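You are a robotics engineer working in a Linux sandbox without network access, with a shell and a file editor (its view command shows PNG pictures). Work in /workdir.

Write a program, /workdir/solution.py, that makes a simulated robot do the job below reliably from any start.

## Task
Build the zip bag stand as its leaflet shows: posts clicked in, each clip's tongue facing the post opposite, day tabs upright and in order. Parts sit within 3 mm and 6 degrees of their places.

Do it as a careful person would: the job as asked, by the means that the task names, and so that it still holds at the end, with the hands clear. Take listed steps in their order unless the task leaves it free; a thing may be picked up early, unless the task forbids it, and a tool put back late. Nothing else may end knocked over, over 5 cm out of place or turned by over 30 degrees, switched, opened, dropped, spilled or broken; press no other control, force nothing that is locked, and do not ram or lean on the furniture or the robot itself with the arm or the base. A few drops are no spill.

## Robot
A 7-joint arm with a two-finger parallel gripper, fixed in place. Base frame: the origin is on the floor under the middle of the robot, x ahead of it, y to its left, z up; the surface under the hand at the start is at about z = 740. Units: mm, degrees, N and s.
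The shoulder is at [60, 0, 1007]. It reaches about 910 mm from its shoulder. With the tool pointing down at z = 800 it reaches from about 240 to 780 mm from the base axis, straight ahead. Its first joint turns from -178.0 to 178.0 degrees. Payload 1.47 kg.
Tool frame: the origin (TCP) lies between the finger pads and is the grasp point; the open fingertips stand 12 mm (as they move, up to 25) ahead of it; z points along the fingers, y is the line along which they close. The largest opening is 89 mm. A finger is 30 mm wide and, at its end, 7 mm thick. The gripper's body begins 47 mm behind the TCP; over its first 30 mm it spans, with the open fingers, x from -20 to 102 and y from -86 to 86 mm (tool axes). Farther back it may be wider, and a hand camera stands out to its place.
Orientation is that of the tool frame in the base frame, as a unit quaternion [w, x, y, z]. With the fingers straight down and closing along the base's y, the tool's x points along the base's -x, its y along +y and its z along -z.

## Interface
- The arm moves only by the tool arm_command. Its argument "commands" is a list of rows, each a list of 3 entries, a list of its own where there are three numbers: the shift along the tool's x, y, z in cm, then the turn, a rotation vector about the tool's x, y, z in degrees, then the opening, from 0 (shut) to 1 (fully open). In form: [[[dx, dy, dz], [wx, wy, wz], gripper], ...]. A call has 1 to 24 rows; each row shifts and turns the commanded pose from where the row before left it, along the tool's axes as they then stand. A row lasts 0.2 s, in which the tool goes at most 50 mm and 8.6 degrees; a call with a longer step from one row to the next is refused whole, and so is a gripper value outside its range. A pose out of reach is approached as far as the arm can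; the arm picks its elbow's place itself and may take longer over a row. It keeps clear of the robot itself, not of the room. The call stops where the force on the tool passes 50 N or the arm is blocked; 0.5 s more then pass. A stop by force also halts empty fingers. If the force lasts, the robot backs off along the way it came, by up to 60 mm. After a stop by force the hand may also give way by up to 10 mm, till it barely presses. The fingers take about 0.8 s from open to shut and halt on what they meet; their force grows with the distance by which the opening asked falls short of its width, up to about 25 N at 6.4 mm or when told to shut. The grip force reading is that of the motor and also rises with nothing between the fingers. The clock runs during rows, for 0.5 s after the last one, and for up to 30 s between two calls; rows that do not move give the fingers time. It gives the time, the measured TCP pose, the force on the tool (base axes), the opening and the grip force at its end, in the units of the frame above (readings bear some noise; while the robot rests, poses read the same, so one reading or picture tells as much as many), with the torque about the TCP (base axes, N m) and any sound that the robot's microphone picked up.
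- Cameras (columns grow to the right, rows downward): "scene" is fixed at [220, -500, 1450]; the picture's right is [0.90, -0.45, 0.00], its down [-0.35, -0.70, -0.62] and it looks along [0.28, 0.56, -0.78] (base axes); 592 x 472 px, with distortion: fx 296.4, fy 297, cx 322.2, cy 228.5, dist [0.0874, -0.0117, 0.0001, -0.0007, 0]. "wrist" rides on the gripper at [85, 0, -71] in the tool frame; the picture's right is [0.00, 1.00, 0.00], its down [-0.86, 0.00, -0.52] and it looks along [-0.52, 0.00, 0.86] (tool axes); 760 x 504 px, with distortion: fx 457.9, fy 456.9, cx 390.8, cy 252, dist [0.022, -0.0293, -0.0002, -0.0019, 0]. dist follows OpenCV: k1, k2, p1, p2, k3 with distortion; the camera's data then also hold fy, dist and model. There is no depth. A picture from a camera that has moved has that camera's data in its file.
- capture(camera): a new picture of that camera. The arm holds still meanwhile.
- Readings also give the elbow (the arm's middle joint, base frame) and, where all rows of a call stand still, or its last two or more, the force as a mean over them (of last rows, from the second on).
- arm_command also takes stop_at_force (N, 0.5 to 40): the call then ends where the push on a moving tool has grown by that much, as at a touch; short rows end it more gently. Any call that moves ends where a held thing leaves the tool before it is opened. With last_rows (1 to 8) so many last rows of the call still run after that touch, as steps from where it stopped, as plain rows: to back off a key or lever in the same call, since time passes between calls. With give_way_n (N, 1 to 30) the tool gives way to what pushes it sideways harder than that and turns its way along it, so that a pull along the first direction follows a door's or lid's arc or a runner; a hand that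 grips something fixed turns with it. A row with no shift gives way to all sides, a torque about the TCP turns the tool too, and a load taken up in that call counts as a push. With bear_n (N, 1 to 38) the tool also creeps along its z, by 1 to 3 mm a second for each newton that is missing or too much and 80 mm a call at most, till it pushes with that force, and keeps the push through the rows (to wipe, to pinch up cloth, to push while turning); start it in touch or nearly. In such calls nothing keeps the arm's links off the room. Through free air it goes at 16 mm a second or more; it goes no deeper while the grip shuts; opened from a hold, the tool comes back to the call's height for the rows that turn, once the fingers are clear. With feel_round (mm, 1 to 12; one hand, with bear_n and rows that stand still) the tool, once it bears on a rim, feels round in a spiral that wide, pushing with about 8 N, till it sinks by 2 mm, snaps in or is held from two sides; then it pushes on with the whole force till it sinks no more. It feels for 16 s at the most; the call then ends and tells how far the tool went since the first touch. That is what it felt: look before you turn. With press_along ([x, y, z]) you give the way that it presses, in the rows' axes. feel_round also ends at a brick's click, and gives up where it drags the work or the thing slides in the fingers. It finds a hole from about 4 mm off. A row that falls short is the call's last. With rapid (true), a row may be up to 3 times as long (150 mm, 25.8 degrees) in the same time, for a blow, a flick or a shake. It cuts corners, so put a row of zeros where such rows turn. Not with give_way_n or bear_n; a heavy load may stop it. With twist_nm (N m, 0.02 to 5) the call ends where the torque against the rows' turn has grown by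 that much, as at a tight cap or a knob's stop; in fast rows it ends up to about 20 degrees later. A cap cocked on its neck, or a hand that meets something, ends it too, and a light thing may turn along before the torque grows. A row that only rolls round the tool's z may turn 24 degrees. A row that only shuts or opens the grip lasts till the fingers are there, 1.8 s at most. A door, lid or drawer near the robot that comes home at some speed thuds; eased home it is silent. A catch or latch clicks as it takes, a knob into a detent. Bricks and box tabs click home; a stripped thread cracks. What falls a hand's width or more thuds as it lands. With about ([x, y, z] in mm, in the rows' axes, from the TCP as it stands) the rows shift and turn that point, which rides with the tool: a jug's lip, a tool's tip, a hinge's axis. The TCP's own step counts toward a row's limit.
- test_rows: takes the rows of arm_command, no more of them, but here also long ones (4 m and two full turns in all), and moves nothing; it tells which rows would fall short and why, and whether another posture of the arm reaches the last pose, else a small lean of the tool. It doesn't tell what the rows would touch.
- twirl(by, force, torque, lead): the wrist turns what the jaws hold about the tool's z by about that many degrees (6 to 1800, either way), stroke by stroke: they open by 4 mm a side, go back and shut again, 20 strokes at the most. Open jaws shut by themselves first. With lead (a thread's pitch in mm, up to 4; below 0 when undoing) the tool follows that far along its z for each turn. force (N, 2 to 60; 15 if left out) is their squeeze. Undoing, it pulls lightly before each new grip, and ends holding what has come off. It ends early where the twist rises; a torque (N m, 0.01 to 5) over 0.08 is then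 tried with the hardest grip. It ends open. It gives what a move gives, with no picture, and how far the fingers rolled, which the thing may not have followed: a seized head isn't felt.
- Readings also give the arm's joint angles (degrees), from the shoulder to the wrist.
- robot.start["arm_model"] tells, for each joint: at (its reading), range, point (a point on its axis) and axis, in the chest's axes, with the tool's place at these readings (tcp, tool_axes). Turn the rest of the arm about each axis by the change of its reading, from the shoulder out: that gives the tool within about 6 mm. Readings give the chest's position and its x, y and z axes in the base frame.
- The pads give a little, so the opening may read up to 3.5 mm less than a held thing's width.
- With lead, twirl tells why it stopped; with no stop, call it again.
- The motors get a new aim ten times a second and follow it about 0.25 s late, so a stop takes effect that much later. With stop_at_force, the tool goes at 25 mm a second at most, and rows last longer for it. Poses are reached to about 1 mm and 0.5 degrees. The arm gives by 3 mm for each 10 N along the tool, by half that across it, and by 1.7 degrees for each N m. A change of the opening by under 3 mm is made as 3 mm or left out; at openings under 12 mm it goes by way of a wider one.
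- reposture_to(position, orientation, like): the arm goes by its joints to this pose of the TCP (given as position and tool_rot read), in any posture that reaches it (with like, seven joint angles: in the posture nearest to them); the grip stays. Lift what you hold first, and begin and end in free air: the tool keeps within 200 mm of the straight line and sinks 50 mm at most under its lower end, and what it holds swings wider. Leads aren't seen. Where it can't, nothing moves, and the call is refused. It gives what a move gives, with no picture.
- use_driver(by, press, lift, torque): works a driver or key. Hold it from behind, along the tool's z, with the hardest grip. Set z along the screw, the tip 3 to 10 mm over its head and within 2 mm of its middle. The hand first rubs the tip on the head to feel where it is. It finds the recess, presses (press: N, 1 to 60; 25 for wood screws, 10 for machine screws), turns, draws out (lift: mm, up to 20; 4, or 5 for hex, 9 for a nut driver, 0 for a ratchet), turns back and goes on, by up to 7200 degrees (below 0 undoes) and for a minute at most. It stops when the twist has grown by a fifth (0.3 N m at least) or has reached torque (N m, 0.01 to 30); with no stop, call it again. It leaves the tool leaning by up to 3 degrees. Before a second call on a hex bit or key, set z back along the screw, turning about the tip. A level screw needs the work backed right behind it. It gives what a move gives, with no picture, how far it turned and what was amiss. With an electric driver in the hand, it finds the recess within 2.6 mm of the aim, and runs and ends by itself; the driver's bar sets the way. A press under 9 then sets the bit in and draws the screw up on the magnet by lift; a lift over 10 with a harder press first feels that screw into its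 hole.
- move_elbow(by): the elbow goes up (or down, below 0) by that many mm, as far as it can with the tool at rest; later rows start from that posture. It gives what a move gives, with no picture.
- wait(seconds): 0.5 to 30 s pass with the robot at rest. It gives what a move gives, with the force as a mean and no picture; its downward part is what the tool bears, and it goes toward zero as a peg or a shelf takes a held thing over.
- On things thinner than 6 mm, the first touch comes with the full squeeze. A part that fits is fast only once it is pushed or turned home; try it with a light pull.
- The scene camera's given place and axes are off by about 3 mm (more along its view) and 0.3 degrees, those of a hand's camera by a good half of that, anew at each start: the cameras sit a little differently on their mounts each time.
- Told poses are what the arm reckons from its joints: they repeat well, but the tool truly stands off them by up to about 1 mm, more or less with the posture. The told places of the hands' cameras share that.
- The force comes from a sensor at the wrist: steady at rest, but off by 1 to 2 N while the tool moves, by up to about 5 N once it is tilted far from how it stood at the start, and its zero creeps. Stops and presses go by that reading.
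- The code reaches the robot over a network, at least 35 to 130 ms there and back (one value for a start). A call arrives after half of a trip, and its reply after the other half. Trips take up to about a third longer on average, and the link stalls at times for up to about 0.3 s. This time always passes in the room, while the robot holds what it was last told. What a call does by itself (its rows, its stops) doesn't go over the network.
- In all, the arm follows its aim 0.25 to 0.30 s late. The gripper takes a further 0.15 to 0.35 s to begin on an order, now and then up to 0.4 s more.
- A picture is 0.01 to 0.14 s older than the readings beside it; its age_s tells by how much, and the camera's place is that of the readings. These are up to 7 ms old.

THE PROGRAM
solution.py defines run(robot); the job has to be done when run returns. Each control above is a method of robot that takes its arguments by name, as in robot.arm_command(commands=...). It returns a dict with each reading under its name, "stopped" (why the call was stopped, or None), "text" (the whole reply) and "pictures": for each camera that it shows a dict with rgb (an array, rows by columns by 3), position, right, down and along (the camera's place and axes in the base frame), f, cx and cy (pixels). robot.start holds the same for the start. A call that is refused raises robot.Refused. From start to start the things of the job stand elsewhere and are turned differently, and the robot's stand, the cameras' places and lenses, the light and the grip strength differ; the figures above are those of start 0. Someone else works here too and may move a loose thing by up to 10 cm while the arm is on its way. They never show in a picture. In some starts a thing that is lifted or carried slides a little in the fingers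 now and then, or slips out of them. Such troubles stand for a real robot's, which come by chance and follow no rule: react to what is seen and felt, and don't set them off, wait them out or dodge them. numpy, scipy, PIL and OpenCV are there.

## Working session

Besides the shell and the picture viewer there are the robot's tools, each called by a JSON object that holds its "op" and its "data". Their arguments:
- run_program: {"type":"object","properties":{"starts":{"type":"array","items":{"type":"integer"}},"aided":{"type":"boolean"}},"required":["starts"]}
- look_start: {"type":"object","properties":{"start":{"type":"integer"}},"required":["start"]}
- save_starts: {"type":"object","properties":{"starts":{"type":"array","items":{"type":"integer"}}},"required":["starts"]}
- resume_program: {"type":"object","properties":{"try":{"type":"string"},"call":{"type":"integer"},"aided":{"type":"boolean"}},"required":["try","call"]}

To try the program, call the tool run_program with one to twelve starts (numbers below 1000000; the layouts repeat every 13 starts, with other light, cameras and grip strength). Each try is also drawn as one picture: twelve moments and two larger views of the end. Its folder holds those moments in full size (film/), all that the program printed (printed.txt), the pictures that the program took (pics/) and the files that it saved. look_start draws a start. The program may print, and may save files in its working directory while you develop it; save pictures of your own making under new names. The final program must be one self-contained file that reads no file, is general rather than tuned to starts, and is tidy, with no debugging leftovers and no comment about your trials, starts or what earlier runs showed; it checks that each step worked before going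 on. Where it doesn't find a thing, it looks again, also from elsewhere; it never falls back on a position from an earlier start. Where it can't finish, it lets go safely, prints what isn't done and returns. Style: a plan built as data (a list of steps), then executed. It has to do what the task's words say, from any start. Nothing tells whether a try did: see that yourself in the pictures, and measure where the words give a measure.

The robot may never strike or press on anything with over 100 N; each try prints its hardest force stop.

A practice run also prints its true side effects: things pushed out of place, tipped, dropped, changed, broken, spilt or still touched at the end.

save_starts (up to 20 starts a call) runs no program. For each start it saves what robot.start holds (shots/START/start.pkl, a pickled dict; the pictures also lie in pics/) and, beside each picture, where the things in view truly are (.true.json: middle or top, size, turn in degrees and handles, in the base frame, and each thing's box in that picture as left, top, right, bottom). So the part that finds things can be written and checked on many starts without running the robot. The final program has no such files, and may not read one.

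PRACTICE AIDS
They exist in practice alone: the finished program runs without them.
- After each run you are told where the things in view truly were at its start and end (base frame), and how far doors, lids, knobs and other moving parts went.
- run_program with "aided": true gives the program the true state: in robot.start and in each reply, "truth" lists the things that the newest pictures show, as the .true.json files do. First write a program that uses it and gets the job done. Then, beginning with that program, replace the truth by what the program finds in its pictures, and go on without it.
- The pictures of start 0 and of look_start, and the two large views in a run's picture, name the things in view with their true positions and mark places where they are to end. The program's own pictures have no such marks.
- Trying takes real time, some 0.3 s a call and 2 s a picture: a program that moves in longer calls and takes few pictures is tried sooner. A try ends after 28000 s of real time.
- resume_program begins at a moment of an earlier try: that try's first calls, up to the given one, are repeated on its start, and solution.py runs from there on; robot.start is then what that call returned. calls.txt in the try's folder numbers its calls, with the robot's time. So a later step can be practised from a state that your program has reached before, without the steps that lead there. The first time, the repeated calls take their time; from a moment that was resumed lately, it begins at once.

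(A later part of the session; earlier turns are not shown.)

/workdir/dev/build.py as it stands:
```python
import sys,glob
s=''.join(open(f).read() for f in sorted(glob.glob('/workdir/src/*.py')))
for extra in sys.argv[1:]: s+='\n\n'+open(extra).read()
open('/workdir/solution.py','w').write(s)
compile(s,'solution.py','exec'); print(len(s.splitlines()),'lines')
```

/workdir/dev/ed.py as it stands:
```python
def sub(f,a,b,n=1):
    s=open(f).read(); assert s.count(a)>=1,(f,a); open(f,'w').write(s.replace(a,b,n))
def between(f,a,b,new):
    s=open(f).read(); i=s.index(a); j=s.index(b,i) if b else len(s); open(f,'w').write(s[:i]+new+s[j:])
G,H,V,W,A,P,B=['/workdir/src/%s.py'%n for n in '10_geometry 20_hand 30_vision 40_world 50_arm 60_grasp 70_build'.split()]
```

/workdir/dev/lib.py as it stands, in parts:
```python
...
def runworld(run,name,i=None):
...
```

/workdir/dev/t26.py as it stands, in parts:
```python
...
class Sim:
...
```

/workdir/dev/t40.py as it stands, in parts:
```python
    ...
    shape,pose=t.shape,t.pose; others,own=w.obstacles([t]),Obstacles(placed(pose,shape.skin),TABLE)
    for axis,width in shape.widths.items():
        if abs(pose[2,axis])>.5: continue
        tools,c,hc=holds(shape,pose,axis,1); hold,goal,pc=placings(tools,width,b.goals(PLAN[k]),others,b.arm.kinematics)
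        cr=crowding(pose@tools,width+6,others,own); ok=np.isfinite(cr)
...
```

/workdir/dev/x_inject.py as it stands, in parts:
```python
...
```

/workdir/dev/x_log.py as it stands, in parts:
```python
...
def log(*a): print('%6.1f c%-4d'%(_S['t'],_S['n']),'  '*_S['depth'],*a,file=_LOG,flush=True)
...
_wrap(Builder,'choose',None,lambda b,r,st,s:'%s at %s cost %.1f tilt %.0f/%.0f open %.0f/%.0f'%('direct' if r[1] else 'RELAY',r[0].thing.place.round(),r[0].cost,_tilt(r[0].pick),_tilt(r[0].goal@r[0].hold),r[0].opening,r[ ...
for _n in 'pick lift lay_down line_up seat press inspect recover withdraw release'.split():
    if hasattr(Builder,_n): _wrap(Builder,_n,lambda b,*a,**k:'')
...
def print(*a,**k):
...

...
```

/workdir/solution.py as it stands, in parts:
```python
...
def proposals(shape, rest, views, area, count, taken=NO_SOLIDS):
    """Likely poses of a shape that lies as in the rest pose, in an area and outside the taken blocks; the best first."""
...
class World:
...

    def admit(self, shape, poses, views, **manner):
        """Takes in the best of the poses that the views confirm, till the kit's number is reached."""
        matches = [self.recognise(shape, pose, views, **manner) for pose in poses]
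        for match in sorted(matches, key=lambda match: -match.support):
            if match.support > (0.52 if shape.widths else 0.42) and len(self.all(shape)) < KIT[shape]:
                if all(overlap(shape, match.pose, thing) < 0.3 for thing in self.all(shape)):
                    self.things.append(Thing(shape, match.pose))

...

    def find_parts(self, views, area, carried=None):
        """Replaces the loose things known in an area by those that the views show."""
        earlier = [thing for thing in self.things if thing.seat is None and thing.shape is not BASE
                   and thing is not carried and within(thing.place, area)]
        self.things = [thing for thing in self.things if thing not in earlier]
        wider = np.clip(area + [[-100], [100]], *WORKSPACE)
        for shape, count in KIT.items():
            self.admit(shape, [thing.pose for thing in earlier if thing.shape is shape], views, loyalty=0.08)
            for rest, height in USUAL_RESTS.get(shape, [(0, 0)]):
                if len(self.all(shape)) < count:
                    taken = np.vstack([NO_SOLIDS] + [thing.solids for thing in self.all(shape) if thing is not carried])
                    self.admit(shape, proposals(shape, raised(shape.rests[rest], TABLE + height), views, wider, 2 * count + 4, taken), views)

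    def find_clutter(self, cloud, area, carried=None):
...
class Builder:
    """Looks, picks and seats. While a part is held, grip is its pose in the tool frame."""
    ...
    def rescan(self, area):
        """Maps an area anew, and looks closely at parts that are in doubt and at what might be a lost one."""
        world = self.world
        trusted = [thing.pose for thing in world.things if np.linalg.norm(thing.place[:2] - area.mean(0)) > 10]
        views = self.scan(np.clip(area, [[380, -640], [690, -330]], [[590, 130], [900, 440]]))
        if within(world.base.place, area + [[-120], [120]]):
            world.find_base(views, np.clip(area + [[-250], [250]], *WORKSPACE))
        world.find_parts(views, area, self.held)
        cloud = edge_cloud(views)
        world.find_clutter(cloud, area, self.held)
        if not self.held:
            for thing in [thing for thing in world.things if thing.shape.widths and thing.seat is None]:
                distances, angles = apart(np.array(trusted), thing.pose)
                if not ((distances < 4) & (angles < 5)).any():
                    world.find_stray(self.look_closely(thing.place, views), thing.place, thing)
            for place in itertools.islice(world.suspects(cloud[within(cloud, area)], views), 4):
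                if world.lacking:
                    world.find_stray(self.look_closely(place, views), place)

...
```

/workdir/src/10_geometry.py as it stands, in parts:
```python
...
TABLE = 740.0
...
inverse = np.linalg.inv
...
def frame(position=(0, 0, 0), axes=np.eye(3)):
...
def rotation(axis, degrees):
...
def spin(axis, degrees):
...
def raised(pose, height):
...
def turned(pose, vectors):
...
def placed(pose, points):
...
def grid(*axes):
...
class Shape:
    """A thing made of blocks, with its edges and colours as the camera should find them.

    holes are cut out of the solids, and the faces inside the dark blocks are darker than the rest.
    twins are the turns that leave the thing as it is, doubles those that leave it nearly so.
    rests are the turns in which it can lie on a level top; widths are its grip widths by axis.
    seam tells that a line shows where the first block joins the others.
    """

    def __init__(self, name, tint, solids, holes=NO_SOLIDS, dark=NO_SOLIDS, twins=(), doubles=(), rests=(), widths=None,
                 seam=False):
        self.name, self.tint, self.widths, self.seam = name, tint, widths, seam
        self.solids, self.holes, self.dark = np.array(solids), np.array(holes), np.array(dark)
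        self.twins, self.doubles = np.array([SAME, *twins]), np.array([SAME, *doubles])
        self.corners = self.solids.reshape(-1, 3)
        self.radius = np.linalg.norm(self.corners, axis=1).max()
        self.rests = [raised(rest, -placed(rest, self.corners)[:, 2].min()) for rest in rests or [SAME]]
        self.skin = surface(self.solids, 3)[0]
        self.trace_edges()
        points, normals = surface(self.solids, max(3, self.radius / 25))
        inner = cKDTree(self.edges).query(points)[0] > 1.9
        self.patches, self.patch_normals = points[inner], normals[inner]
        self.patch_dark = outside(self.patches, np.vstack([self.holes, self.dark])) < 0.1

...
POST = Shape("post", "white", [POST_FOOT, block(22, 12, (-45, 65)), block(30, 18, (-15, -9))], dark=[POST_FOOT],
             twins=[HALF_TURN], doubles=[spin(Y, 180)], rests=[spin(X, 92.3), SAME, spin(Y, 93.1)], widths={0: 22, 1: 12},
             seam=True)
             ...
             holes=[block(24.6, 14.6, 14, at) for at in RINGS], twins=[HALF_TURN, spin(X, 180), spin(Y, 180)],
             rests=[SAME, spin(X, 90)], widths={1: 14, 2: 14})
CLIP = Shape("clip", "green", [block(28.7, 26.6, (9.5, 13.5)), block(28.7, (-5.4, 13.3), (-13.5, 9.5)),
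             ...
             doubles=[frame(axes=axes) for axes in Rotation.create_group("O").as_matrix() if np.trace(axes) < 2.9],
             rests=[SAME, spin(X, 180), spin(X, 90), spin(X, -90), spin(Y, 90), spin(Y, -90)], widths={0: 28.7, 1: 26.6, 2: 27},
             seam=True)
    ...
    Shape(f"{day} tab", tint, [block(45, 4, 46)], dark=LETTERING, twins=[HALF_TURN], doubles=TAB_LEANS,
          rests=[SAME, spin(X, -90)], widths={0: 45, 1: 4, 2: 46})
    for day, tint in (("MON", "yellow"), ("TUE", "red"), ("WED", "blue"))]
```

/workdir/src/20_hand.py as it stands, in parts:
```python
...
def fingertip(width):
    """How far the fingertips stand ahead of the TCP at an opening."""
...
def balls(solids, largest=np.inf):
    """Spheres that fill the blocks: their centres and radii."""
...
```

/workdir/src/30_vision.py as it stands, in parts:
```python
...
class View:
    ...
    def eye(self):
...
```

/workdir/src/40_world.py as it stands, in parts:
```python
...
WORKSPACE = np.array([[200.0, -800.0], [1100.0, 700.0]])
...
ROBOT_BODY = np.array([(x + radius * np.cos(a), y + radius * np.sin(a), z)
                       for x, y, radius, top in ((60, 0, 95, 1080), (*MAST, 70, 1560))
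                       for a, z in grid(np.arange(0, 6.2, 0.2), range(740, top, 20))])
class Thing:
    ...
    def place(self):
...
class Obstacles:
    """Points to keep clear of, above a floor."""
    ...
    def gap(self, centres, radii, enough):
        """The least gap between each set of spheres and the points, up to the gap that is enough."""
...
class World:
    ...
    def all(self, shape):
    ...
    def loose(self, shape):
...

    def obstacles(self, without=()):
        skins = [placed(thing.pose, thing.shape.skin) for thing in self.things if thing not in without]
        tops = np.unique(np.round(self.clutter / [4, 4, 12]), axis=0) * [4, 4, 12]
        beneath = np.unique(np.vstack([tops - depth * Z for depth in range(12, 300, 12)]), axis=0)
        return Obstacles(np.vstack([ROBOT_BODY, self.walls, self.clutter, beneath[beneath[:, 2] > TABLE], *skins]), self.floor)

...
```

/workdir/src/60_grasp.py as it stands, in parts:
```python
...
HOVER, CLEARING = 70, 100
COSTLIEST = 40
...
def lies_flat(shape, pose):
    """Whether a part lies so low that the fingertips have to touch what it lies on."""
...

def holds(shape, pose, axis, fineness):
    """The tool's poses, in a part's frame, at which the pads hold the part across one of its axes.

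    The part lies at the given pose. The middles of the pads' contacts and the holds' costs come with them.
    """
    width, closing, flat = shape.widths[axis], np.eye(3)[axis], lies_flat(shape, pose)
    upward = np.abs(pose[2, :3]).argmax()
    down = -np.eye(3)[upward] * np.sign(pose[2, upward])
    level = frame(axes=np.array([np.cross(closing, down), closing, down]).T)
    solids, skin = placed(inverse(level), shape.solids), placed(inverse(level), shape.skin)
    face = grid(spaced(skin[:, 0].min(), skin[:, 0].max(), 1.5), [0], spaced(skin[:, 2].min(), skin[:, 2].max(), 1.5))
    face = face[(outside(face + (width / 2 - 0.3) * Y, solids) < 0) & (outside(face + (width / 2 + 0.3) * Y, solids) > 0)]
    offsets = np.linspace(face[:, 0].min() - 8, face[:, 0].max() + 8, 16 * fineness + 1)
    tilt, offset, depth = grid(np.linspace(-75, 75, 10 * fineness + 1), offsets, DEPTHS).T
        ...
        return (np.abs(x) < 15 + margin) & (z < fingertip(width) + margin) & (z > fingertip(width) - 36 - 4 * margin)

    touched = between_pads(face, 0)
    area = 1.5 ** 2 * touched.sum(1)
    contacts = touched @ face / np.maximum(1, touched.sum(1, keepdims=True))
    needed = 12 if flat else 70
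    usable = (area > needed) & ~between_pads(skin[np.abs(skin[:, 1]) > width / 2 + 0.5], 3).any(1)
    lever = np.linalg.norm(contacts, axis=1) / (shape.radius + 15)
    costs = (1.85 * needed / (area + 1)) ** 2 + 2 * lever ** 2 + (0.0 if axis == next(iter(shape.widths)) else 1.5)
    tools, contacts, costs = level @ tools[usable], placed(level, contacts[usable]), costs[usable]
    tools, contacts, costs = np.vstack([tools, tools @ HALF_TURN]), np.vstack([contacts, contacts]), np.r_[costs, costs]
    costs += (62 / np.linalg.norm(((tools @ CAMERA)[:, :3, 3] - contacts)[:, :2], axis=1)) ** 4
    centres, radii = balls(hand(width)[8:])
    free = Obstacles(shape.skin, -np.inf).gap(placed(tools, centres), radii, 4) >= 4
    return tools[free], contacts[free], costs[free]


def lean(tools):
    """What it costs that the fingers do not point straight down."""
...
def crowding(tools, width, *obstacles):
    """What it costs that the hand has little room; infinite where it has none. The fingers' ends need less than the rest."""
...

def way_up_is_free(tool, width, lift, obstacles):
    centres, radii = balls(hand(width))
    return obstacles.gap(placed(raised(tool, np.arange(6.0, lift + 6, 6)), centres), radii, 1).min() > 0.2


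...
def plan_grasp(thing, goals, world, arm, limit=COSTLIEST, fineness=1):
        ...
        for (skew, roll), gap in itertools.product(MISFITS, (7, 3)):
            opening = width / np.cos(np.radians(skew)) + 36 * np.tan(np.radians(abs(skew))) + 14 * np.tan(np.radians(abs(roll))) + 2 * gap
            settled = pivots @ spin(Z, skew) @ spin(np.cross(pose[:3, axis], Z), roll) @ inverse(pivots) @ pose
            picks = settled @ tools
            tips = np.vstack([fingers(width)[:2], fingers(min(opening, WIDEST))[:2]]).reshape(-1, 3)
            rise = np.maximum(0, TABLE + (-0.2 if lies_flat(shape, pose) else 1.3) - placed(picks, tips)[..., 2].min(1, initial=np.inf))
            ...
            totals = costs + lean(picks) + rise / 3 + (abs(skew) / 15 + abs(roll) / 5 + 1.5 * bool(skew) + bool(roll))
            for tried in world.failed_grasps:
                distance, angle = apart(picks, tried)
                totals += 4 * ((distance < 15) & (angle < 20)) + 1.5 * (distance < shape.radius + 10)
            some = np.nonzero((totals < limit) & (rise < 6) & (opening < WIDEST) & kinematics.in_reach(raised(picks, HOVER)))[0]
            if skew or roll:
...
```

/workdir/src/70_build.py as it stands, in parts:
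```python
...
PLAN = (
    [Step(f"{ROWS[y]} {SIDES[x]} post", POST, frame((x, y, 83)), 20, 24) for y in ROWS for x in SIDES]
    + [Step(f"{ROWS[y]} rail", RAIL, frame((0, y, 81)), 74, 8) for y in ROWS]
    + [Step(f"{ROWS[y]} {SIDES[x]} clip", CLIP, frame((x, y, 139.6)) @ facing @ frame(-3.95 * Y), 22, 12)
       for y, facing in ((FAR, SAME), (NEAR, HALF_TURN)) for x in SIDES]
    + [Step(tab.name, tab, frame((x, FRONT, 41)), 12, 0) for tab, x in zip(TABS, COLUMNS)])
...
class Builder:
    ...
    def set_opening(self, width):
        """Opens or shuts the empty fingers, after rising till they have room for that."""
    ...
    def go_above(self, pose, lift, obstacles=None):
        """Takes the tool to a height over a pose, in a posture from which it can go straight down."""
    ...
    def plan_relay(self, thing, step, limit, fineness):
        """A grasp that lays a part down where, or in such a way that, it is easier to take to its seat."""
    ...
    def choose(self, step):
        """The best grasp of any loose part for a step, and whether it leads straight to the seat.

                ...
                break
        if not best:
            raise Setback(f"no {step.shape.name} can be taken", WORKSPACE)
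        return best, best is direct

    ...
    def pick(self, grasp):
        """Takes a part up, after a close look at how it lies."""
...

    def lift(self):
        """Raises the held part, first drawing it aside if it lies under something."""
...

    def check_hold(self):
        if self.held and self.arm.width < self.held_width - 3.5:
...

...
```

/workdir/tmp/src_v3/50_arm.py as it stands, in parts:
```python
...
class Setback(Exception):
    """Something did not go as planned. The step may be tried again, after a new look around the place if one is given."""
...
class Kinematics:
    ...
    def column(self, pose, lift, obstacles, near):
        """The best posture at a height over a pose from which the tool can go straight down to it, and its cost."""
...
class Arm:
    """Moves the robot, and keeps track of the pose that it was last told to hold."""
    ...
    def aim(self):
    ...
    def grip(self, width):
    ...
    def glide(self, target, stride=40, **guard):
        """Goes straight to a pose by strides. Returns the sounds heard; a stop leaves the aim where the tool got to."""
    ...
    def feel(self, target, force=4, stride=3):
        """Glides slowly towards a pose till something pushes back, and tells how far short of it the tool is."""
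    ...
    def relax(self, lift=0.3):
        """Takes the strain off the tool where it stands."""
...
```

View /workdir/tmp/a.png

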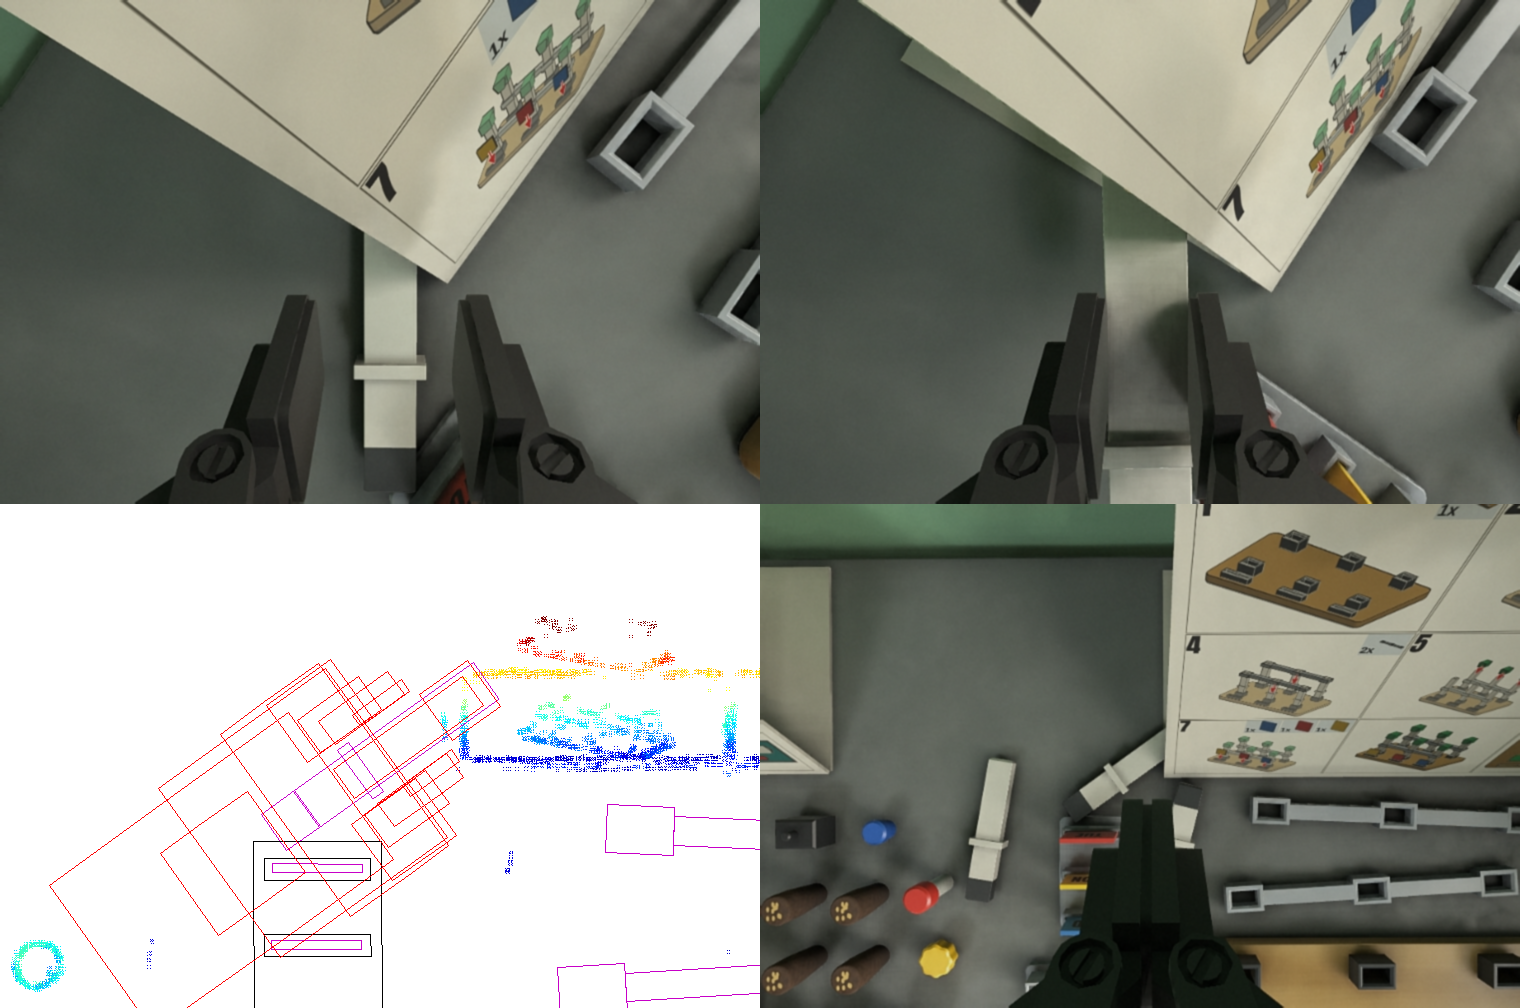

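```bash
cd /workdir/dev; python3 - <<'E'
from ed import *
import re
for f in (G,H,V,W,A,P,B):
    s=open(f).read()
    s=s.replace("widths={0: 22, 1: 12}","grips=[(0, 22), (1, 12)]").replace("widths={1: 14, 2: 14}","grips=[(1, 14), (1, 23.6), (2, 14)]")
    s=s.replace("widths={0: 28.7, 1: 26.6, 2: 27}","grips=[(0, 28.7), (1, 26.6), (2, 27)]").replace("widths={0: 45, 1: 4, 2: 46}","grips=[(0, 45), (1, 4), (2, 46)]")
    s=s.replace("widths are its grip widths by axis","grips are the axes to grip it across, with its widths").replace("widths=None","grips=()")
    s=s.replace("self.widths, self.seam = name, tint, widths, seam","self.grips, self.seam = name, tint, grips, seam").replace("shape.widths.items()","shape.grips")
    s=s.replace("width, closing, flat = shape.widths[axis], np.eye(3)[axis], lies_flat(shape, pose)","closing, flat = np.eye(3)[axis], lies_flat(shape, pose)")
    s=s.replace("def holds(shape, pose, axis, fineness)","def holds(shape, pose, axis, width, fineness)").replace("holds(shape, pose, axis, fineness)","holds(shape, pose, axis, width, fineness)")
    s=s.replace("(0.0 if axis == next(iter(shape.widths)) else 1.5)","1.5 * ((axis, width) != shape.grips[0])").replace("shape.widths","shape.grips")
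    open(f,'w').write(s)
sub(W,'''    def obstacles(self, without=()):
        skins''','''    def obstacles(self, without=(), hollow=False):
        """All that stands in the way. The room beneath the clutter's edges counts as filled, unless it is to be hollow."""
        skins''')
sub(W,"        return Obstacles(np.vstack([ROBOT_BODY, self.walls, self.clutter, beneath[beneath[:, 2] > TABLE], *skins]), self.floor)",
"""        beneath = beneath[(beneath[:, 2] > TABLE) & (not hollow)]
        return Obstacles(np.vstack([ROBOT_BODY, self.walls, self.clutter, beneath, *skins]), self.floor)""")
sub(P,'''            for tried in world.failed_grasps:
                distance, angle = apart(picks, tried)
                totals += 4 * ((distance < 15) & (angle < 20)) + 1.5 * (distance < shape.radius + 10)
''','''            totals += discredit(picks, world.failed_grasps, shape.radius + 10)
''')
sub(P,"def way_up_is_free(",'''def discredit(tools, failures, vicinity):
    """What it costs that a pose has failed before, or another in its vicinity."""
    return sum(4 * ((distance < 15) & (angle < 20)) + 1.5 * (distance < vicinity)
               for distance, angle in (apart(tools, failure) for failure in failures))


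def way_up_is_free(''')
open(P,'a').write('''

def level_shifts(distances):
    return np.vstack([distance * rotation(Z, np.arange(0.0, 360, 30))[:, 0] for distance in distances])


def shifts_into_the_open(thing, world):
    """The level shifts that nothing bars a part from, and what it would cost to take it after each; the best first."""
    shape, pose, shifts = thing.shape, thing.pose, level_shifts((25, 50, 80, 120))
    others, (centres, radii) = world.obstacles([thing]), balls(thing.solids, 4)
    gaps = world.obstacles([thing], hollow=True).gap(np.linspace(0 * shifts, shifts, 13)[:, :, None] + centres + 3 * Z, radii, 0.5)
    shifts = shifts[(gaps.min(0) > gaps[0] - 1) & (thing.place[0] + shifts[:, 0] > 340)]
    costs = np.full(len(shifts), float(COSTLIEST))
    for axis, width in shape.grips:
        if abs(pose[2, axis]) < 0.5:
            tools, _, hold_costs = holds(shape, pose, axis, width, 1)
            for index, shift in enumerate(shifts):
                picks = frame(shift) @ pose @ tools
                costs[index] = (hold_costs + lean(picks) + crowding(picks, width + 14, others)).min(initial=costs[index])
    costs -= np.linalg.norm(shifts, axis=1) / 50
    return sorted(zip(costs, shifts), key=lambda option: option[0])


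def plan_drag(thing, world, arm):
    """How the shut fingers, pressed on a part's top, can draw it into the open: their first pose and their shift, or None."""
    shape, others, best, limit = thing.shape, world.obstacles([thing]), None, 2 * COSTLIEST
    tops = placed(thing.pose, shape.patches)[(turned(thing.pose, shape.patch_normals)[:, 2] > 0.7) & ~shape.patch_dark]
    if not len(tops):
        return None
    top, yaw, tilt, roll = grid(np.linspace(0, len(tops) - 1, 15), range(0, 360, 30), (0, -25, 25, -45, 45), (0, -20, 20)).T
    tops, tips = tops[np.int32(top)], np.c_[-15 * np.sign(tilt), 7 * np.sign(roll), np.full(len(top), fingertip(0))]
    tools = frame(tops) @ spin(Z, yaw) @ spin(X, 180) @ spin(Y, tilt) @ spin(X, roll) @ frame(-tips)
    costs = (lean(tools) + np.abs(roll) / 20 + 3 * np.linalg.norm((tops - thing.place)[:, :2], axis=1) / shape.radius
             + crowding(raised(tools, 3), 0, others, Obstacles(placed(thing.pose, shape.skin), TABLE))
             + discredit(tools, world.failed_grasps, 0))
    some = np.argsort(costs)[:min(400, np.isfinite(costs).sum())]
    for gain, shift in shifts_into_the_open(thing, world)[:12]:
        ways = frame(np.linspace(0.2, 1, 5)[:, None, None] * shift + 3 * Z) @ tools[some]
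        totals = gain + costs[some] + crowding(ways, 0, others).max(0, initial=0)
        for index in np.argsort(totals)[:10]:
            tool, total = tools[some[index]], totals[index]
            if total < limit and all(way_up_is_free(frame(end) @ tool, 0, HOVER, others) for end in (0 * shift, shift)):
                total += max(arm.kinematics.column(frame(end) @ tool, HOVER, others, arm.joints)[1] for end in (0 * shift, shift))
                if total < limit:
                    best, limit = (tool, shift), total - 1
    return best
''')
sub(B,'''        if not best:
            raise Setback(f"no {step.shape.name} can be taken", WORKSPACE)
''','''        for part in parts if not best or best.cost > 20 else []:
            self.drag(part)
        if not best:
            raise Setback(f"no {step.shape.name} can be taken", WORKSPACE)
''')
between(B,"    def lift(","    def check_hold(",'''    def drag(self, thing):
        """Draws a part into the open with the shut fingers on its top, if there is a way to."""
        arm, plan = self.arm, plan_drag(thing, self.world, self.arm)
        if plan:
            tool, shift = plan
            self.world.failed_grasps.append(tool)
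            self.set_opening(0)
            self.go_above(tool, HOVER)
            if arm.feel(raised(tool, 6)) < 4 and arm.feel(raised(tool, -8), 3, 1) > 3:
                arm.relax()
                arm.glide(raised(arm.aim, -2))
                arm.feel(frame(shift) @ arm.aim, 9, 4)
            raise Setback(f"the {thing.shape.name} had to be drawn into the open", thing.place + shift / 2)

    def lift(self):
        """Raises the held part, first drawing it out from under anything that might overhang it."""
        arm, shifts = self.arm, level_shifts(range(0, 61, 10))
        centres, radii = balls(placed(arm.aim, self.load))
        columns = np.linspace(shifts + 12 * Z, shifts + 108 * Z, 9)[:, :, None] + centres
        room = Obstacles(self.world.clutter, TABLE).gap(columns, radii, 16).min(0)
        if room[0] < 6:
            centres, radii = self.body
            ways = np.linspace(shifts / 6, shifts, 6)[:, :, None] + placed(raised(arm.aim, 3), centres)
            free = self.world.obstacles([self.held], hollow=True).gap(ways, radii, 1).min(0) > -1.5
            shift = shifts[np.where(free, room - 0.1 * np.linalg.norm(shifts, axis=1), -99).argmax()]
            arm.feel(raised(arm.aim, 3))
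            arm.feel(frame(shift) @ arm.aim, 6, 3)
        arm.feel(raised(arm.aim, HOVER), 10, 5)
        self.check_hold()

''')
E
sed -i 's/for axis,width in shape.widths.items()/for axis,width in shape.grips/; s/holds(shape,pose,axis,1)/holds(shape,pose,axis,width,1)/' t40.py
cat > t42.py <<'E'
from t26 import *
for run,k in (('020_start16',7),('020_start26',7),('020_start31',14)):
    b=runworld(run,'end'); w=b.world; t=w.loose(PLAN[k].shape)[0]; t0=time.time()
    print([(round(c,1),np.int32(s[:2]).tolist()) for c,s in shifts_into_the_open(t,w)[:8]],time.time()-t0)
    p=plan_drag(t,w,b.arm); print(run,p and (p[0][:3,3],p[0][:3,2],p[1]),time.time()-t0)
    g=b.plan_relay(t,PLAN[k],40,1); print('relay',g and (g.cost,g.width,g.pick[:3,2]),time.time()-t0)
b=runworld('020_start16','front_right_post'); r=Sim(3); e=b.arm.errors; b.arm=Arm(r); g,d=b.choose(PLAN[5]); b.set_opening(g.opening); b.go_above(g.pick,HOVER); b.arm.glide(g.pick); b.arm.grip(g.width)
b.held,b.grip,b.held_width=g.thing,inverse(g.hold),g.width; b.lift(); print(b.arm.aim[:3,3]-g.pick[:3,3])
E
python3 t42.py
```

```text
[(np.float64(-1.9), [0, -120]), (np.float64(-1.1), [0, -80]), (np.float64(-0.2), [-24, -43]), (np.float64(0.1), [-25, 0]), (np.float64(0.2), [-21, -12]), (np.float64(0.6), [-12, -21]), (np.float64(0.7), [-21, 12]), (np.float64(0.9), [0, -50])] 0.8003048896789551
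020_start16 (array([ 748.54, -322.11,  782.81]), array([ 0.1 , -0.51, -0.85]), array([-12.5 , -21.65,   0.  ])) 2.698345899581909
relay None 6.138295888900757
[(np.float64(-1.8), [0, 120]), (np.float64(-0.5), [0, 80]), (np.float64(0.2), [0, -80]), (np.float64(1.9), [0, 50]), (np.float64(2.4), [25, 43]), (np.float64(2.4), [-25, 43]), (np.float64(2.4), [0, -50]), (np.float64(3.1), [-24, -43])] 1.1800293922424316
020_start26 (array([604.47, -41.17, 801.22]), array([-0.  , -0.71, -0.71]), array([ -0., 120.,   0.])) 2.834091901779175
relay (np.float64(28.881157606429454), 23.6, array([ 0.01, -0.86, -0.5 ])) 14.395918369293213
[(np.float64(2.8), [-21, -12])] 0.35117149353027344
020_start31 (array([612.44, -62.8 , 786.99]), array([ 0.  , -0.42, -0.91]), array([-21.65, -12.5 ,   0.  ])) 1.031752347946167
relay None 2.4165289402008057
[ 0. 40. 73.]
```

```bash
cd /workdir/dev; python3 - <<'E'
from ed import *
sub(W,"def admit(self, shape, poses, views, **manner):","def admit(self, shape, poses, views, least=0.52, **manner):")
sub(W,"(0.52 if shape.grips else 0.42)","(least if shape.grips else 0.42)")
sub(W,'''    def find_parts(self, views, area, carried=None):
        """Replaces the loose things known in an area by those that the views show."""''','''    def find_parts(self, views, area, carried=None, least=0.52):
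        """Replaces the loose things known in an area by those that the views show with the least support."""''')
sub(W,'''                    self.admit(shape, proposals(shape, raised(shape.rests[rest], TABLE + height), views, wider, 2 * count + 4, taken), views)
''','''                    poses = proposals(shape, raised(shape.rests[rest], TABLE + height), views, wider, 2 * count + 4, taken)
                    self.admit(shape, poses, views, least)
''')
sub(B,"world.find_parts(views, area, self.held)","world.find_parts(views, area, self.held, 0.44 if area is WORKSPACE else 0.52)")
sub('x_log.py',"'pick lift lay_down","'pick drag lift lay_down")
E
cat >> x_inject.py <<'E'
_pick=Builder.pick
def _pick2(b,g):
    if (len(b.done),) not in _hit and g.thing.pose[2,3]<765:
        _hit.add((len(b.done),))
        if len(b.done) in (1,4,6,9,12):
            p=plan_drag(g.thing,b.world,b.arm); log('INJECT drag',g.thing.shape.name,g.thing.place.round(),p and (p[1].round(),p[0][:3,2].round(2))); b.drag(g.thing)
    return _pick(b,g)
if 65<=_start<78: Builder.pick=_pick2
E
cd ..; python3 dev/build.py dev/x_log.py dev/x_inject.py; python3 -c "import ast;ast.parse(open('solution.py').read())"; rm -rf runs/010_* runs/013_* runs/014_* runs/015_*
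```

```text
1992 lines
```

{"op": "run_program", "data": {"starts": [16,17,20,26,32,34,67], "aided": true}}

```text
start 16: the program ran to its end; ended at 1159 s after 563 calls; force stops 0; side effects: none; picture: runs/021_start16/film.png
truly, at the start (base frame, mm): grey rail middle [719.0, -257.0, 747.0], turned -87.0 degrees; grey rail middle [787.0, -281.0, 747.0], turned -92.0 degrees; green bag clip middle [534.0, -490.0, 753.0], turned -80.0 degrees; green bag clip middle [327.0, -423.0, 753.0], turned 160.0 degrees; green bag clip middle [403.0, -216.0, 753.0], turned 99.0 degrees; green bag clip middle [661.0, -479.0, 753.0], turned 34.0 degrees; green bag clip middle [438.0, -161.0, 753.0], turned 130.0 degrees; green bag clip middle [481.0, -560.0, 753.0], turned -18.0 degrees; yellow day tab middle [735.0, -5.0, 769.0], turned -90.0 degrees; red day tab middle [773.0, -5.0, 769.0], turned -90.0 degrees; blue day tab middle [697.0, -5.0, 769.0], turned -90.0 degrees; white post middle [651.0, -62.0, 805.0], turned -101.0 degrees; white post middle [776.0, 89.0, 749.0], turned 81.0 degrees; white post middle [347.0, -18.0, 749.0], turned -121.0 degrees; white post middle [530.0, 95.0, 750.0], turned 57.0 degrees; white post middle [753.0, -78.0, 749.0], turned -104.0 degrees
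truly, at the end (base frame, mm): grey rail middle [653.0, -249.0, 821.0], turned -90.0 degrees; grey rail middle [558.0, -250.0, 821.0], turned -90.0 degrees; green bag clip middle [562.0, -135.0, 880.0], turned 90.0 degrees; green bag clip middle [649.0, -365.0, 880.0], turned -91.0 degrees; green bag clip middle [649.0, -250.0, 880.0], turned -90.0 degrees; green bag clip middle [561.0, -365.0, 880.0], turned 90.0 degrees; green bag clip middle [650.0, -136.0, 880.0], turned -90.0 degrees; green bag clip middle [561.0, -250.0, 880.0], turned 92.0 degrees; yellow day tab middle [525.0, -134.0, 781.0], turned -90.0 degrees; red day tab middle [525.0, -250.0, 781.0], turned -90.0 degrees; blue day tab middle [526.0, -365.0, 781.0], turned -90.0 degrees; white post middle [654.0, -135.0, 823.0], turned -90.0 degrees; white post middle [558.0, -135.0, 823.0], turned 90.0 degrees; white post middle [653.0, -365.0, 823.0], turned 89.0 degrees; white post middle [653.0, -250.0, 823.0], turned 90.0 degrees; white post middle [557.0, -250.0, 823.0], turned 90.0 degrees
The stand is built.

start 17: the program ran to its end; ended at 1419 s after 778 calls; force stops 0; side effects: none; picture: runs/021_start17/film.png
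truly, at the start (base frame, mm): grey rail middle [703.0, -163.0, 747.0], turned -91.0 degrees; grey rail middle [771.0, -155.0, 747.0], turned -92.0 degrees; green bag clip middle [492.0, -463.0, 753.0], turned 156.0 degrees; green bag clip middle [572.0, -459.0, 753.0], turned -143.0 degrees; green bag clip middle [655.0, -381.0, 753.0], turned -129.0 degrees; green bag clip middle [461.0, -287.0, 753.0], turned -81.0 degrees; green bag clip middle [582.0, -376.0, 753.0], turned 77.0 degrees; green bag clip middle [734.0, -398.0, 753.0], turned -156.0 degrees; yellow day tab middle [735.0, 95.0, 769.0], turned -90.0 degrees; red day tab middle [773.0, 95.0, 769.0], turned -90.0 degrees; blue day tab middle [697.0, 95.0, 769.0], turned -90.0 degrees; white post middle [817.0, 176.0, 749.0], turned -86.0 degrees; white post middle [439.0, 108.0, 749.0], turned -56.0 degrees; white post middle [740.0, 21.0, 749.0], turned -92.0 degrees; white post middle [883.0, 50.0, 749.0], turned -119.0 degrees; white post middle [605.0, 185.0, 749.0], turned 72.0 degrees
truly, at the end (base frame, mm): grey rail middle [703.0, -163.0, 747.0], turned -91.0 degrees; grey rail middle [653.0, -151.0, 821.0], turned -90.0 degrees; green bag clip middle [492.0, -463.0, 753.0], turned 156.0 degrees; green bag clip middle [572.0, -459.0, 753.0], turned -143.0 degrees; green bag clip middle [655.0, -381.0, 753.0], turned -129.0 degrees; green bag clip middle [461.0, -287.0, 753.0], turned -81.0 degrees; green bag clip middle [582.0, -376.0, 753.0], turned 77.0 degrees; green bag clip middle [734.0, -398.0, 753.0], turned -156.0 degrees; yellow day tab middle [735.0, 95.0, 769.0], turned -90.0 degrees; red day tab middle [773.0, 95.0, 769.0], turned -90.0 degrees; blue day tab middle [697.0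, 95.0, 769.0], turned -90.0 degrees; white post middle [557.0, -265.0, 823.0], turned 90.0 degrees; white post middle [654.0, -35.0, 823.0], turned 90.0 degrees; white post middle [558.0, -35.0, 823.0], turned 90.0 degrees; white post middle [557.0, -150.0, 823.0], turned 90.0 degrees; white post middle [653.0, -265.0, 823.0], turned 90.0 degrees
Not done: front rail, back left clip, back middle clip, back

start 20: the program ran to its end; ended at 2012 s after 987 calls; force stops 0; side effects: none; picture: runs/021_start20/film.png
truly, at the start (base frame, mm): grey rail middle [715.0, -77.0, 747.0], turned -89.0 degrees; grey rail middle [770.0, -38.0, 747.0], turned -92.0 degrees; green bag clip middle [366.0, -98.0, 753.0], turned 116.0 degrees; green bag clip middle [439.0, -132.0, 753.0], turned 65.0 degrees; green bag clip middle [606.0, -326.0, 753.0], turned 52.0 degrees; green bag clip middle [456.0, -364.0, 753.0], turned -18.0 degrees; green bag clip middle [674.0, -367.0, 753.0], turned 68.0 degrees; green bag clip middle [730.0, -254.0, 753.0], turned -5.0 degrees; yellow day tab middle [735.0, 195.0, 769.0], turned -90.0 degrees; red day tab middle [773.0, 195.0, 769.0], turned -90.0 degrees; blue day tab middle [697.0, 195.0, 769.0], turned -90.0 degrees; white post middle [412.0, 226.0, 749.0], turned -3.0 degrees; white post middle [400.0, 67.0, 749.0], turned -99.0 degrees; white post middle [719.0, 285.0, 749.0], turned -95.0 degrees; white post middle [565.0, 292.0, 749.0], turned -110.0 degrees; white post middle [703.0, 117.0, 805.0], turned 63.0 degrees
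truly, at the end (base frame, mm): grey rail middle [654.0, -49.0, 821.0], turned -90.0 degrees; grey rail middle [557.0, -50.0, 821.0], turned -90.0 degrees; green bag clip middle [649.0, 65.0, 880.0], turned -88.0 degrees; green bag clip middle [649.0, -165.0, 880.0], turned -90.0 degrees; green bag clip middle [560.0, 66.0, 880.0], turned 90.0 degrees; green bag clip middle [649.0, -50.0, 880.0], turned -90.0 degrees; green bag clip middle [561.0, -164.0, 880.0], turned 90.0 degrees; green bag clip middle [561.0, -49.0, 880.0], turned 90.0 degrees; yellow day tab middle [525.0, 66.0, 781.0], turned -90.0 degrees; red day tab middle [524.0, -50.0, 781.0], turned -90.0 degrees; blue day tab middle [525.0, -164.0, 781.0], turned -90.0 degrees; white post middle [653.0, -49.0, 823.0], turned 90.0 degrees; white post middle [557.0, -50.0, 823.0], turned 90.0 degrees; white post middle [557.0, 65.0, 823.0], turned 90.0 degrees; white post middle [653.0, -164.0, 823.0], turned 90.0 degrees; white post middle [653.0, 66.0, 823.0], turned -90.0 degrees
The stand is built.

start 26: the program ran to its end; ended at 2365 s after 1272 calls; force stops 0; side effects: none; picture: runs/021_start26/film.png
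truly, at the start (base frame, mm): grey rail middle [718.0, -132.0, 747.0], turned -91.0 degrees; grey rail middle [769.0, -171.0, 747.0], turned -89.0 degrees; green bag clip middle [567.0, -364.0, 753.0], turned -13.0 degrees; green bag clip middle [754.0, -400.0, 753.0], turned 47.0 degrees; green bag clip middle [596.0, -498.0, 753.0], turned -105.0 degrees; green bag clip middle [640.0, -375.0, 753.0], turned 146.0 degrees; green bag clip middle [512.0, -417.0, 753.0], turned -169.0 degrees; green bag clip middle [420.0, -298.0, 753.0], turned 96.0 degrees; yellow day tab middle [735.0, 95.0, 769.0], turned -90.0 degrees; red day tab middle [773.0, 95.0, 769.0], turned -90.0 degrees; blue day tab middle [697.0, 95.0, 769.0], turned -90.0 degrees; white post middle [699.0, 188.0, 749.0], turned -174.0 degrees; white post middle [471.0, 62.0, 749.0], turned -150.0 degrees; white post middle [545.0, 62.0, 813.0], turned 87.0 degrees; white post middle [387.0, 174.0, 749.0], turned 180.0 degrees; white post middle [438.0, -158.0, 749.0], turned 30.0 degrees
truly, at the end (base frame, mm): grey rail middle [654.0, -149.0, 821.0], turned -90.0 degrees; grey rail middle [557.0, -149.0, 821.0], turned 90.0 degrees; green bag clip middle [649.0, -150.0, 880.0], turned -90.0 degrees; green bag clip middle [561.0, -149.0, 880.0], turned 90.0 degrees; green bag clip middle [561.0, -35.0, 880.0], turned 91.0 degrees; green bag clip middle [649.0, -265.0, 880.0], turned -89.0 degrees; green bag clip middle [561.0, -265.0, 880.0], turned 90.0 degrees; green bag clip middle [649.0, -34.0, 880.0], turned -90.0 degrees; yellow day tab middle [523.0, -35.0, 781.0], turned -90.0 degrees; red day tab middle [573.0, -75.0, 760.0], turned -90.0 degrees; blue day tab middle [697.0,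 95.0, 769.0], turned -90.0 degrees; white post middle [557.0, -265.0, 823.0], turned 90.0 degrees; white post middle [653.0, -150.0, 823.0], turned 90.0 degrees; white post middle [653.0, -35.0, 823.0], turned -90.0 degrees; white post middle [557.0, -35.0, 823.0], turned 90.0 degrees; white post middle [653.0, -265.0, 823.0], turned 90.0 degrees
Not done: TUE tab, WED tab, the last check

start 32: the program ran to its end; ended at 1203 s after 693 calls; force stops 0; side effects: wg pot1 tipped; wg pot1 was pushed out of place; picture: runs/021_start32/film.png
truly, at the start (base frame, mm): grey rail middle [715.0, -157.0, 747.0], turned -89.0 degrees; grey rail middle [775.0, -198.0, 747.0], turned -86.0 degrees; green bag clip middle [373.0, -372.0, 753.0], turned 8.0 degrees; green bag clip middle [601.0, -454.0, 753.0], turned 8.0 degrees; green bag clip middle [458.0, -231.0, 753.0], turned -55.0 degrees; green bag clip middle [391.0, -438.0, 753.0], turned 64.0 degrees; green bag clip middle [561.0, -379.0, 753.0], turned 81.0 degrees; green bag clip middle [459.0, -295.0, 753.0], turned -50.0 degrees; yellow day tab middle [735.0, 95.0, 769.0], turned -90.0 degrees; red day tab middle [773.0, 95.0, 769.0], turned -90.0 degrees; blue day tab middle [697.0, 95.0, 769.0], turned -90.0 degrees; white post middle [899.0, 120.0, 749.0], turned 162.0 degrees; white post middle [729.0, 187.0, 749.0], turned -129.0 degrees; white post middle [497.0, 147.0, 749.0], turned -3.0 degrees; white post middle [539.0, 212.0, 749.0], turned -114.0 degrees; white post middle [392.0, 87.0, 749.0], turned -173.0 degrees
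truly, at the end (base frame, mm): grey rail middle [715.0, -157.0, 747.0], turned -89.0 degrees; grey rail middle [775.0, -198.0, 747.0], turned -86.0 degrees; green bag clip middle [373.0, -372.0, 753.0], turned 8.0 degrees; green bag clip middle [601.0, -454.0, 753.0], turned 8.0 degrees; green bag clip middle [458.0, -231.0, 753.0], turned -55.0 degrees; green bag clip middle [391.0, -438.0, 753.0], turned 64.0 degrees; green bag clip middle [561.0, -379.0, 753.0], turned 81.0 degrees; green bag clip middle [459.0, -295.0, 753.0], turned -50.0 degrees; yellow day tab middle [735.0, 95.0, 769.0], turned -90.0 degrees; red day tab middle [773.0, 95.0, 769.0], turned -90.0 degrees; blue day tab middle [697.0, 95.0, 769.0], turned -90.0 degrees; white post middle [978.0, 132.0, 749.0], turned 174.0 degrees; white post middle [558.0, -149.0, 823.0], turned 90.0 degrees; white post middle [653.0, -265.0, 823.0], turned 90.0 degrees; white post middle [558.0, -34.0, 823.0], turned 90.0 degrees; white post middle [654.0, -35.0, 823.0], turned 90.0 degrees
Not done: front right post, back rail, front rail, back left

start 34: the program ran to its end; ended at 2410 s after 1431 calls; force stops 0; side effects: none; picture: runs/021_start34/film.png
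truly, at the start (base frame, mm): grey rail middle [721.0, -131.0, 747.0], turned -87.0 degrees; grey rail middle [773.0, -122.0, 747.0], turned -90.0 degrees; green bag clip middle [376.0, -119.0, 753.0], turned 16.0 degrees; green bag clip middle [450.0, -254.0, 753.0], turned 116.0 degrees; green bag clip middle [400.0, -434.0, 753.0], turned 55.0 degrees; green bag clip middle [550.0, -411.0, 753.0], turned 166.0 degrees; green bag clip middle [470.0, -489.0, 753.0], turned -142.0 degrees; green bag clip middle [686.0, -368.0, 753.0], turned 29.0 degrees; yellow day tab middle [742.0, 87.0, 769.0], turned -90.0 degrees; red day tab middle [780.0, 87.0, 769.0], turned -90.0 degrees; blue day tab middle [704.0, 87.0, 769.0], turned -90.0 degrees; white post middle [732.0, 162.0, 749.0], turned -149.0 degrees; white post middle [667.0, 182.0, 749.0], turned 39.0 degrees; white post middle [600.0, 202.0, 750.0], turned 51.0 degrees; white post middle [451.0, -143.0, 749.0], turned 163.0 degrees; white post middle [329.0, -1.0, 749.0], turned 31.0 degrees
truly, at the end (base frame, mm): grey rail middle [654.0, -151.0, 821.0], turned -90.0 degrees; grey rail middle [558.0, -151.0, 821.0], turned -90.0 degrees; green bag clip middle [650.0, -35.0, 880.0], turned -90.0 degrees; green bag clip middle [650.0, -150.0, 880.0], turned -90.0 degrees; green bag clip middle [561.0, -151.0, 880.0], turned 90.0 degrees; green bag clip middle [650.0, -266.0, 880.0], turned -90.0 degrees; green bag clip middle [562.0, -266.0, 880.0], turned 91.0 degrees; green bag clip middle [561.0, -36.0, 880.0], turned 90.0 degrees; yellow day tab middle [663.0, 46.0, 746.0], turned -102.0 degrees; red day tab middle [779.0, 87.0, 769.0], turned -90.0 degrees; blue day tab middle [703.0, 87.0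, 769.0], turned -90.0 degrees; white post middle [654.0, -265.0, 823.0], turned 90.0 degrees; white post middle [558.0, -35.0, 823.0], turned -90.0 degrees; white post middle [558.0, -265.0, 823.0], turned 90.0 degrees; white post middle [654.0, -150.0, 823.0], turned 90.0 degrees; white post middle [654.0, -35.0, 823.0], turned 90.0 degrees
Not done: MON tab, TUE tab, WED tab, the last check

start 67: the program ran to its end; ended at 358 s after 192 calls; force stops 0; side effects: none; picture: runs/021_start67/film.png
truly, at the start (base frame, mm): grey rail middle [719.0, -252.0, 747.0], turned -85.0 degrees; grey rail middle [775.0, -250.0, 747.0], turned -90.0 degrees; green bag clip middle [516.0, -569.0, 753.0], turned 101.0 degrees; green bag clip middle [517.0, -510.0, 753.0], turned 69.0 degrees; green bag clip middle [609.0, -581.0, 753.0], turned -68.0 degrees; green bag clip middle [589.0, -503.0, 753.0], turned -90.0 degrees; green bag clip middle [465.0, -449.0, 753.0], turned 99.0 degrees; green bag clip middle [377.0, -547.0, 753.0], turned 83.0 degrees; yellow day tab middle [735.0, -5.0, 769.0], turned -90.0 degrees; red day tab middle [773.0, -5.0, 769.0], turned -90.0 degrees; blue day tab middle [697.0, -5.0, 769.0], turned -90.0 degrees; white post middle [636.0, 89.0, 749.0], turned 48.0 degrees; white post middle [376.0, -20.0, 749.0], turned -130.0 degrees; white post middle [842.0, 31.0, 749.0], turned -17.0 degrees; white post middle [376.0, -230.0, 749.0], turned -129.0 degrees; white post middle [713.0, 65.0, 749.0], turned -126.0 degrees
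truly, at the end (base frame, mm): grey rail middle [719.0, -252.0, 747.0], turned -85.0 degrees; grey rail middle [775.0, -250.0, 747.0], turned -90.0 degrees; green bag clip middle [516.0, -569.0, 753.0], turned 101.0 degrees; green bag clip middle [517.0, -510.0, 753.0], turned 69.0 degrees; green bag clip middle [609.0, -581.0, 753.0], turned -68.0 degrees; green bag clip middle [589.0, -503.0, 753.0], turned -90.0 degrees; green bag clip middle [465.0, -449.0, 753.0], turned 99.0 degrees; green bag clip middle [377.0, -547.0, 753.0], turned 83.0 degrees; yellow day tab middle [735.0, -5.0, 769.0], turned -90.0 degrees; red day tab middle [773.0, -5.0, 769.0], turned -90.0 degrees; blue day tab middle [697.0, -5.0, 769.0], turned -90.0 degrees; white post middle [636.0, 89.0, 749.0], turned 48.0 degrees; white post middle [380.0, -1.0, 749.0], turned 0.0 degrees; white post middle [842.0, 31.0, 749.0], turned -17.0 degrees; white post middle [376.0, -230.0, 749.0], turned -129.0 degrees; white post middle [713.0, 65.0, 749.0], turned -126.0 degrees
Not done: back middle post, back right post, front left post
```

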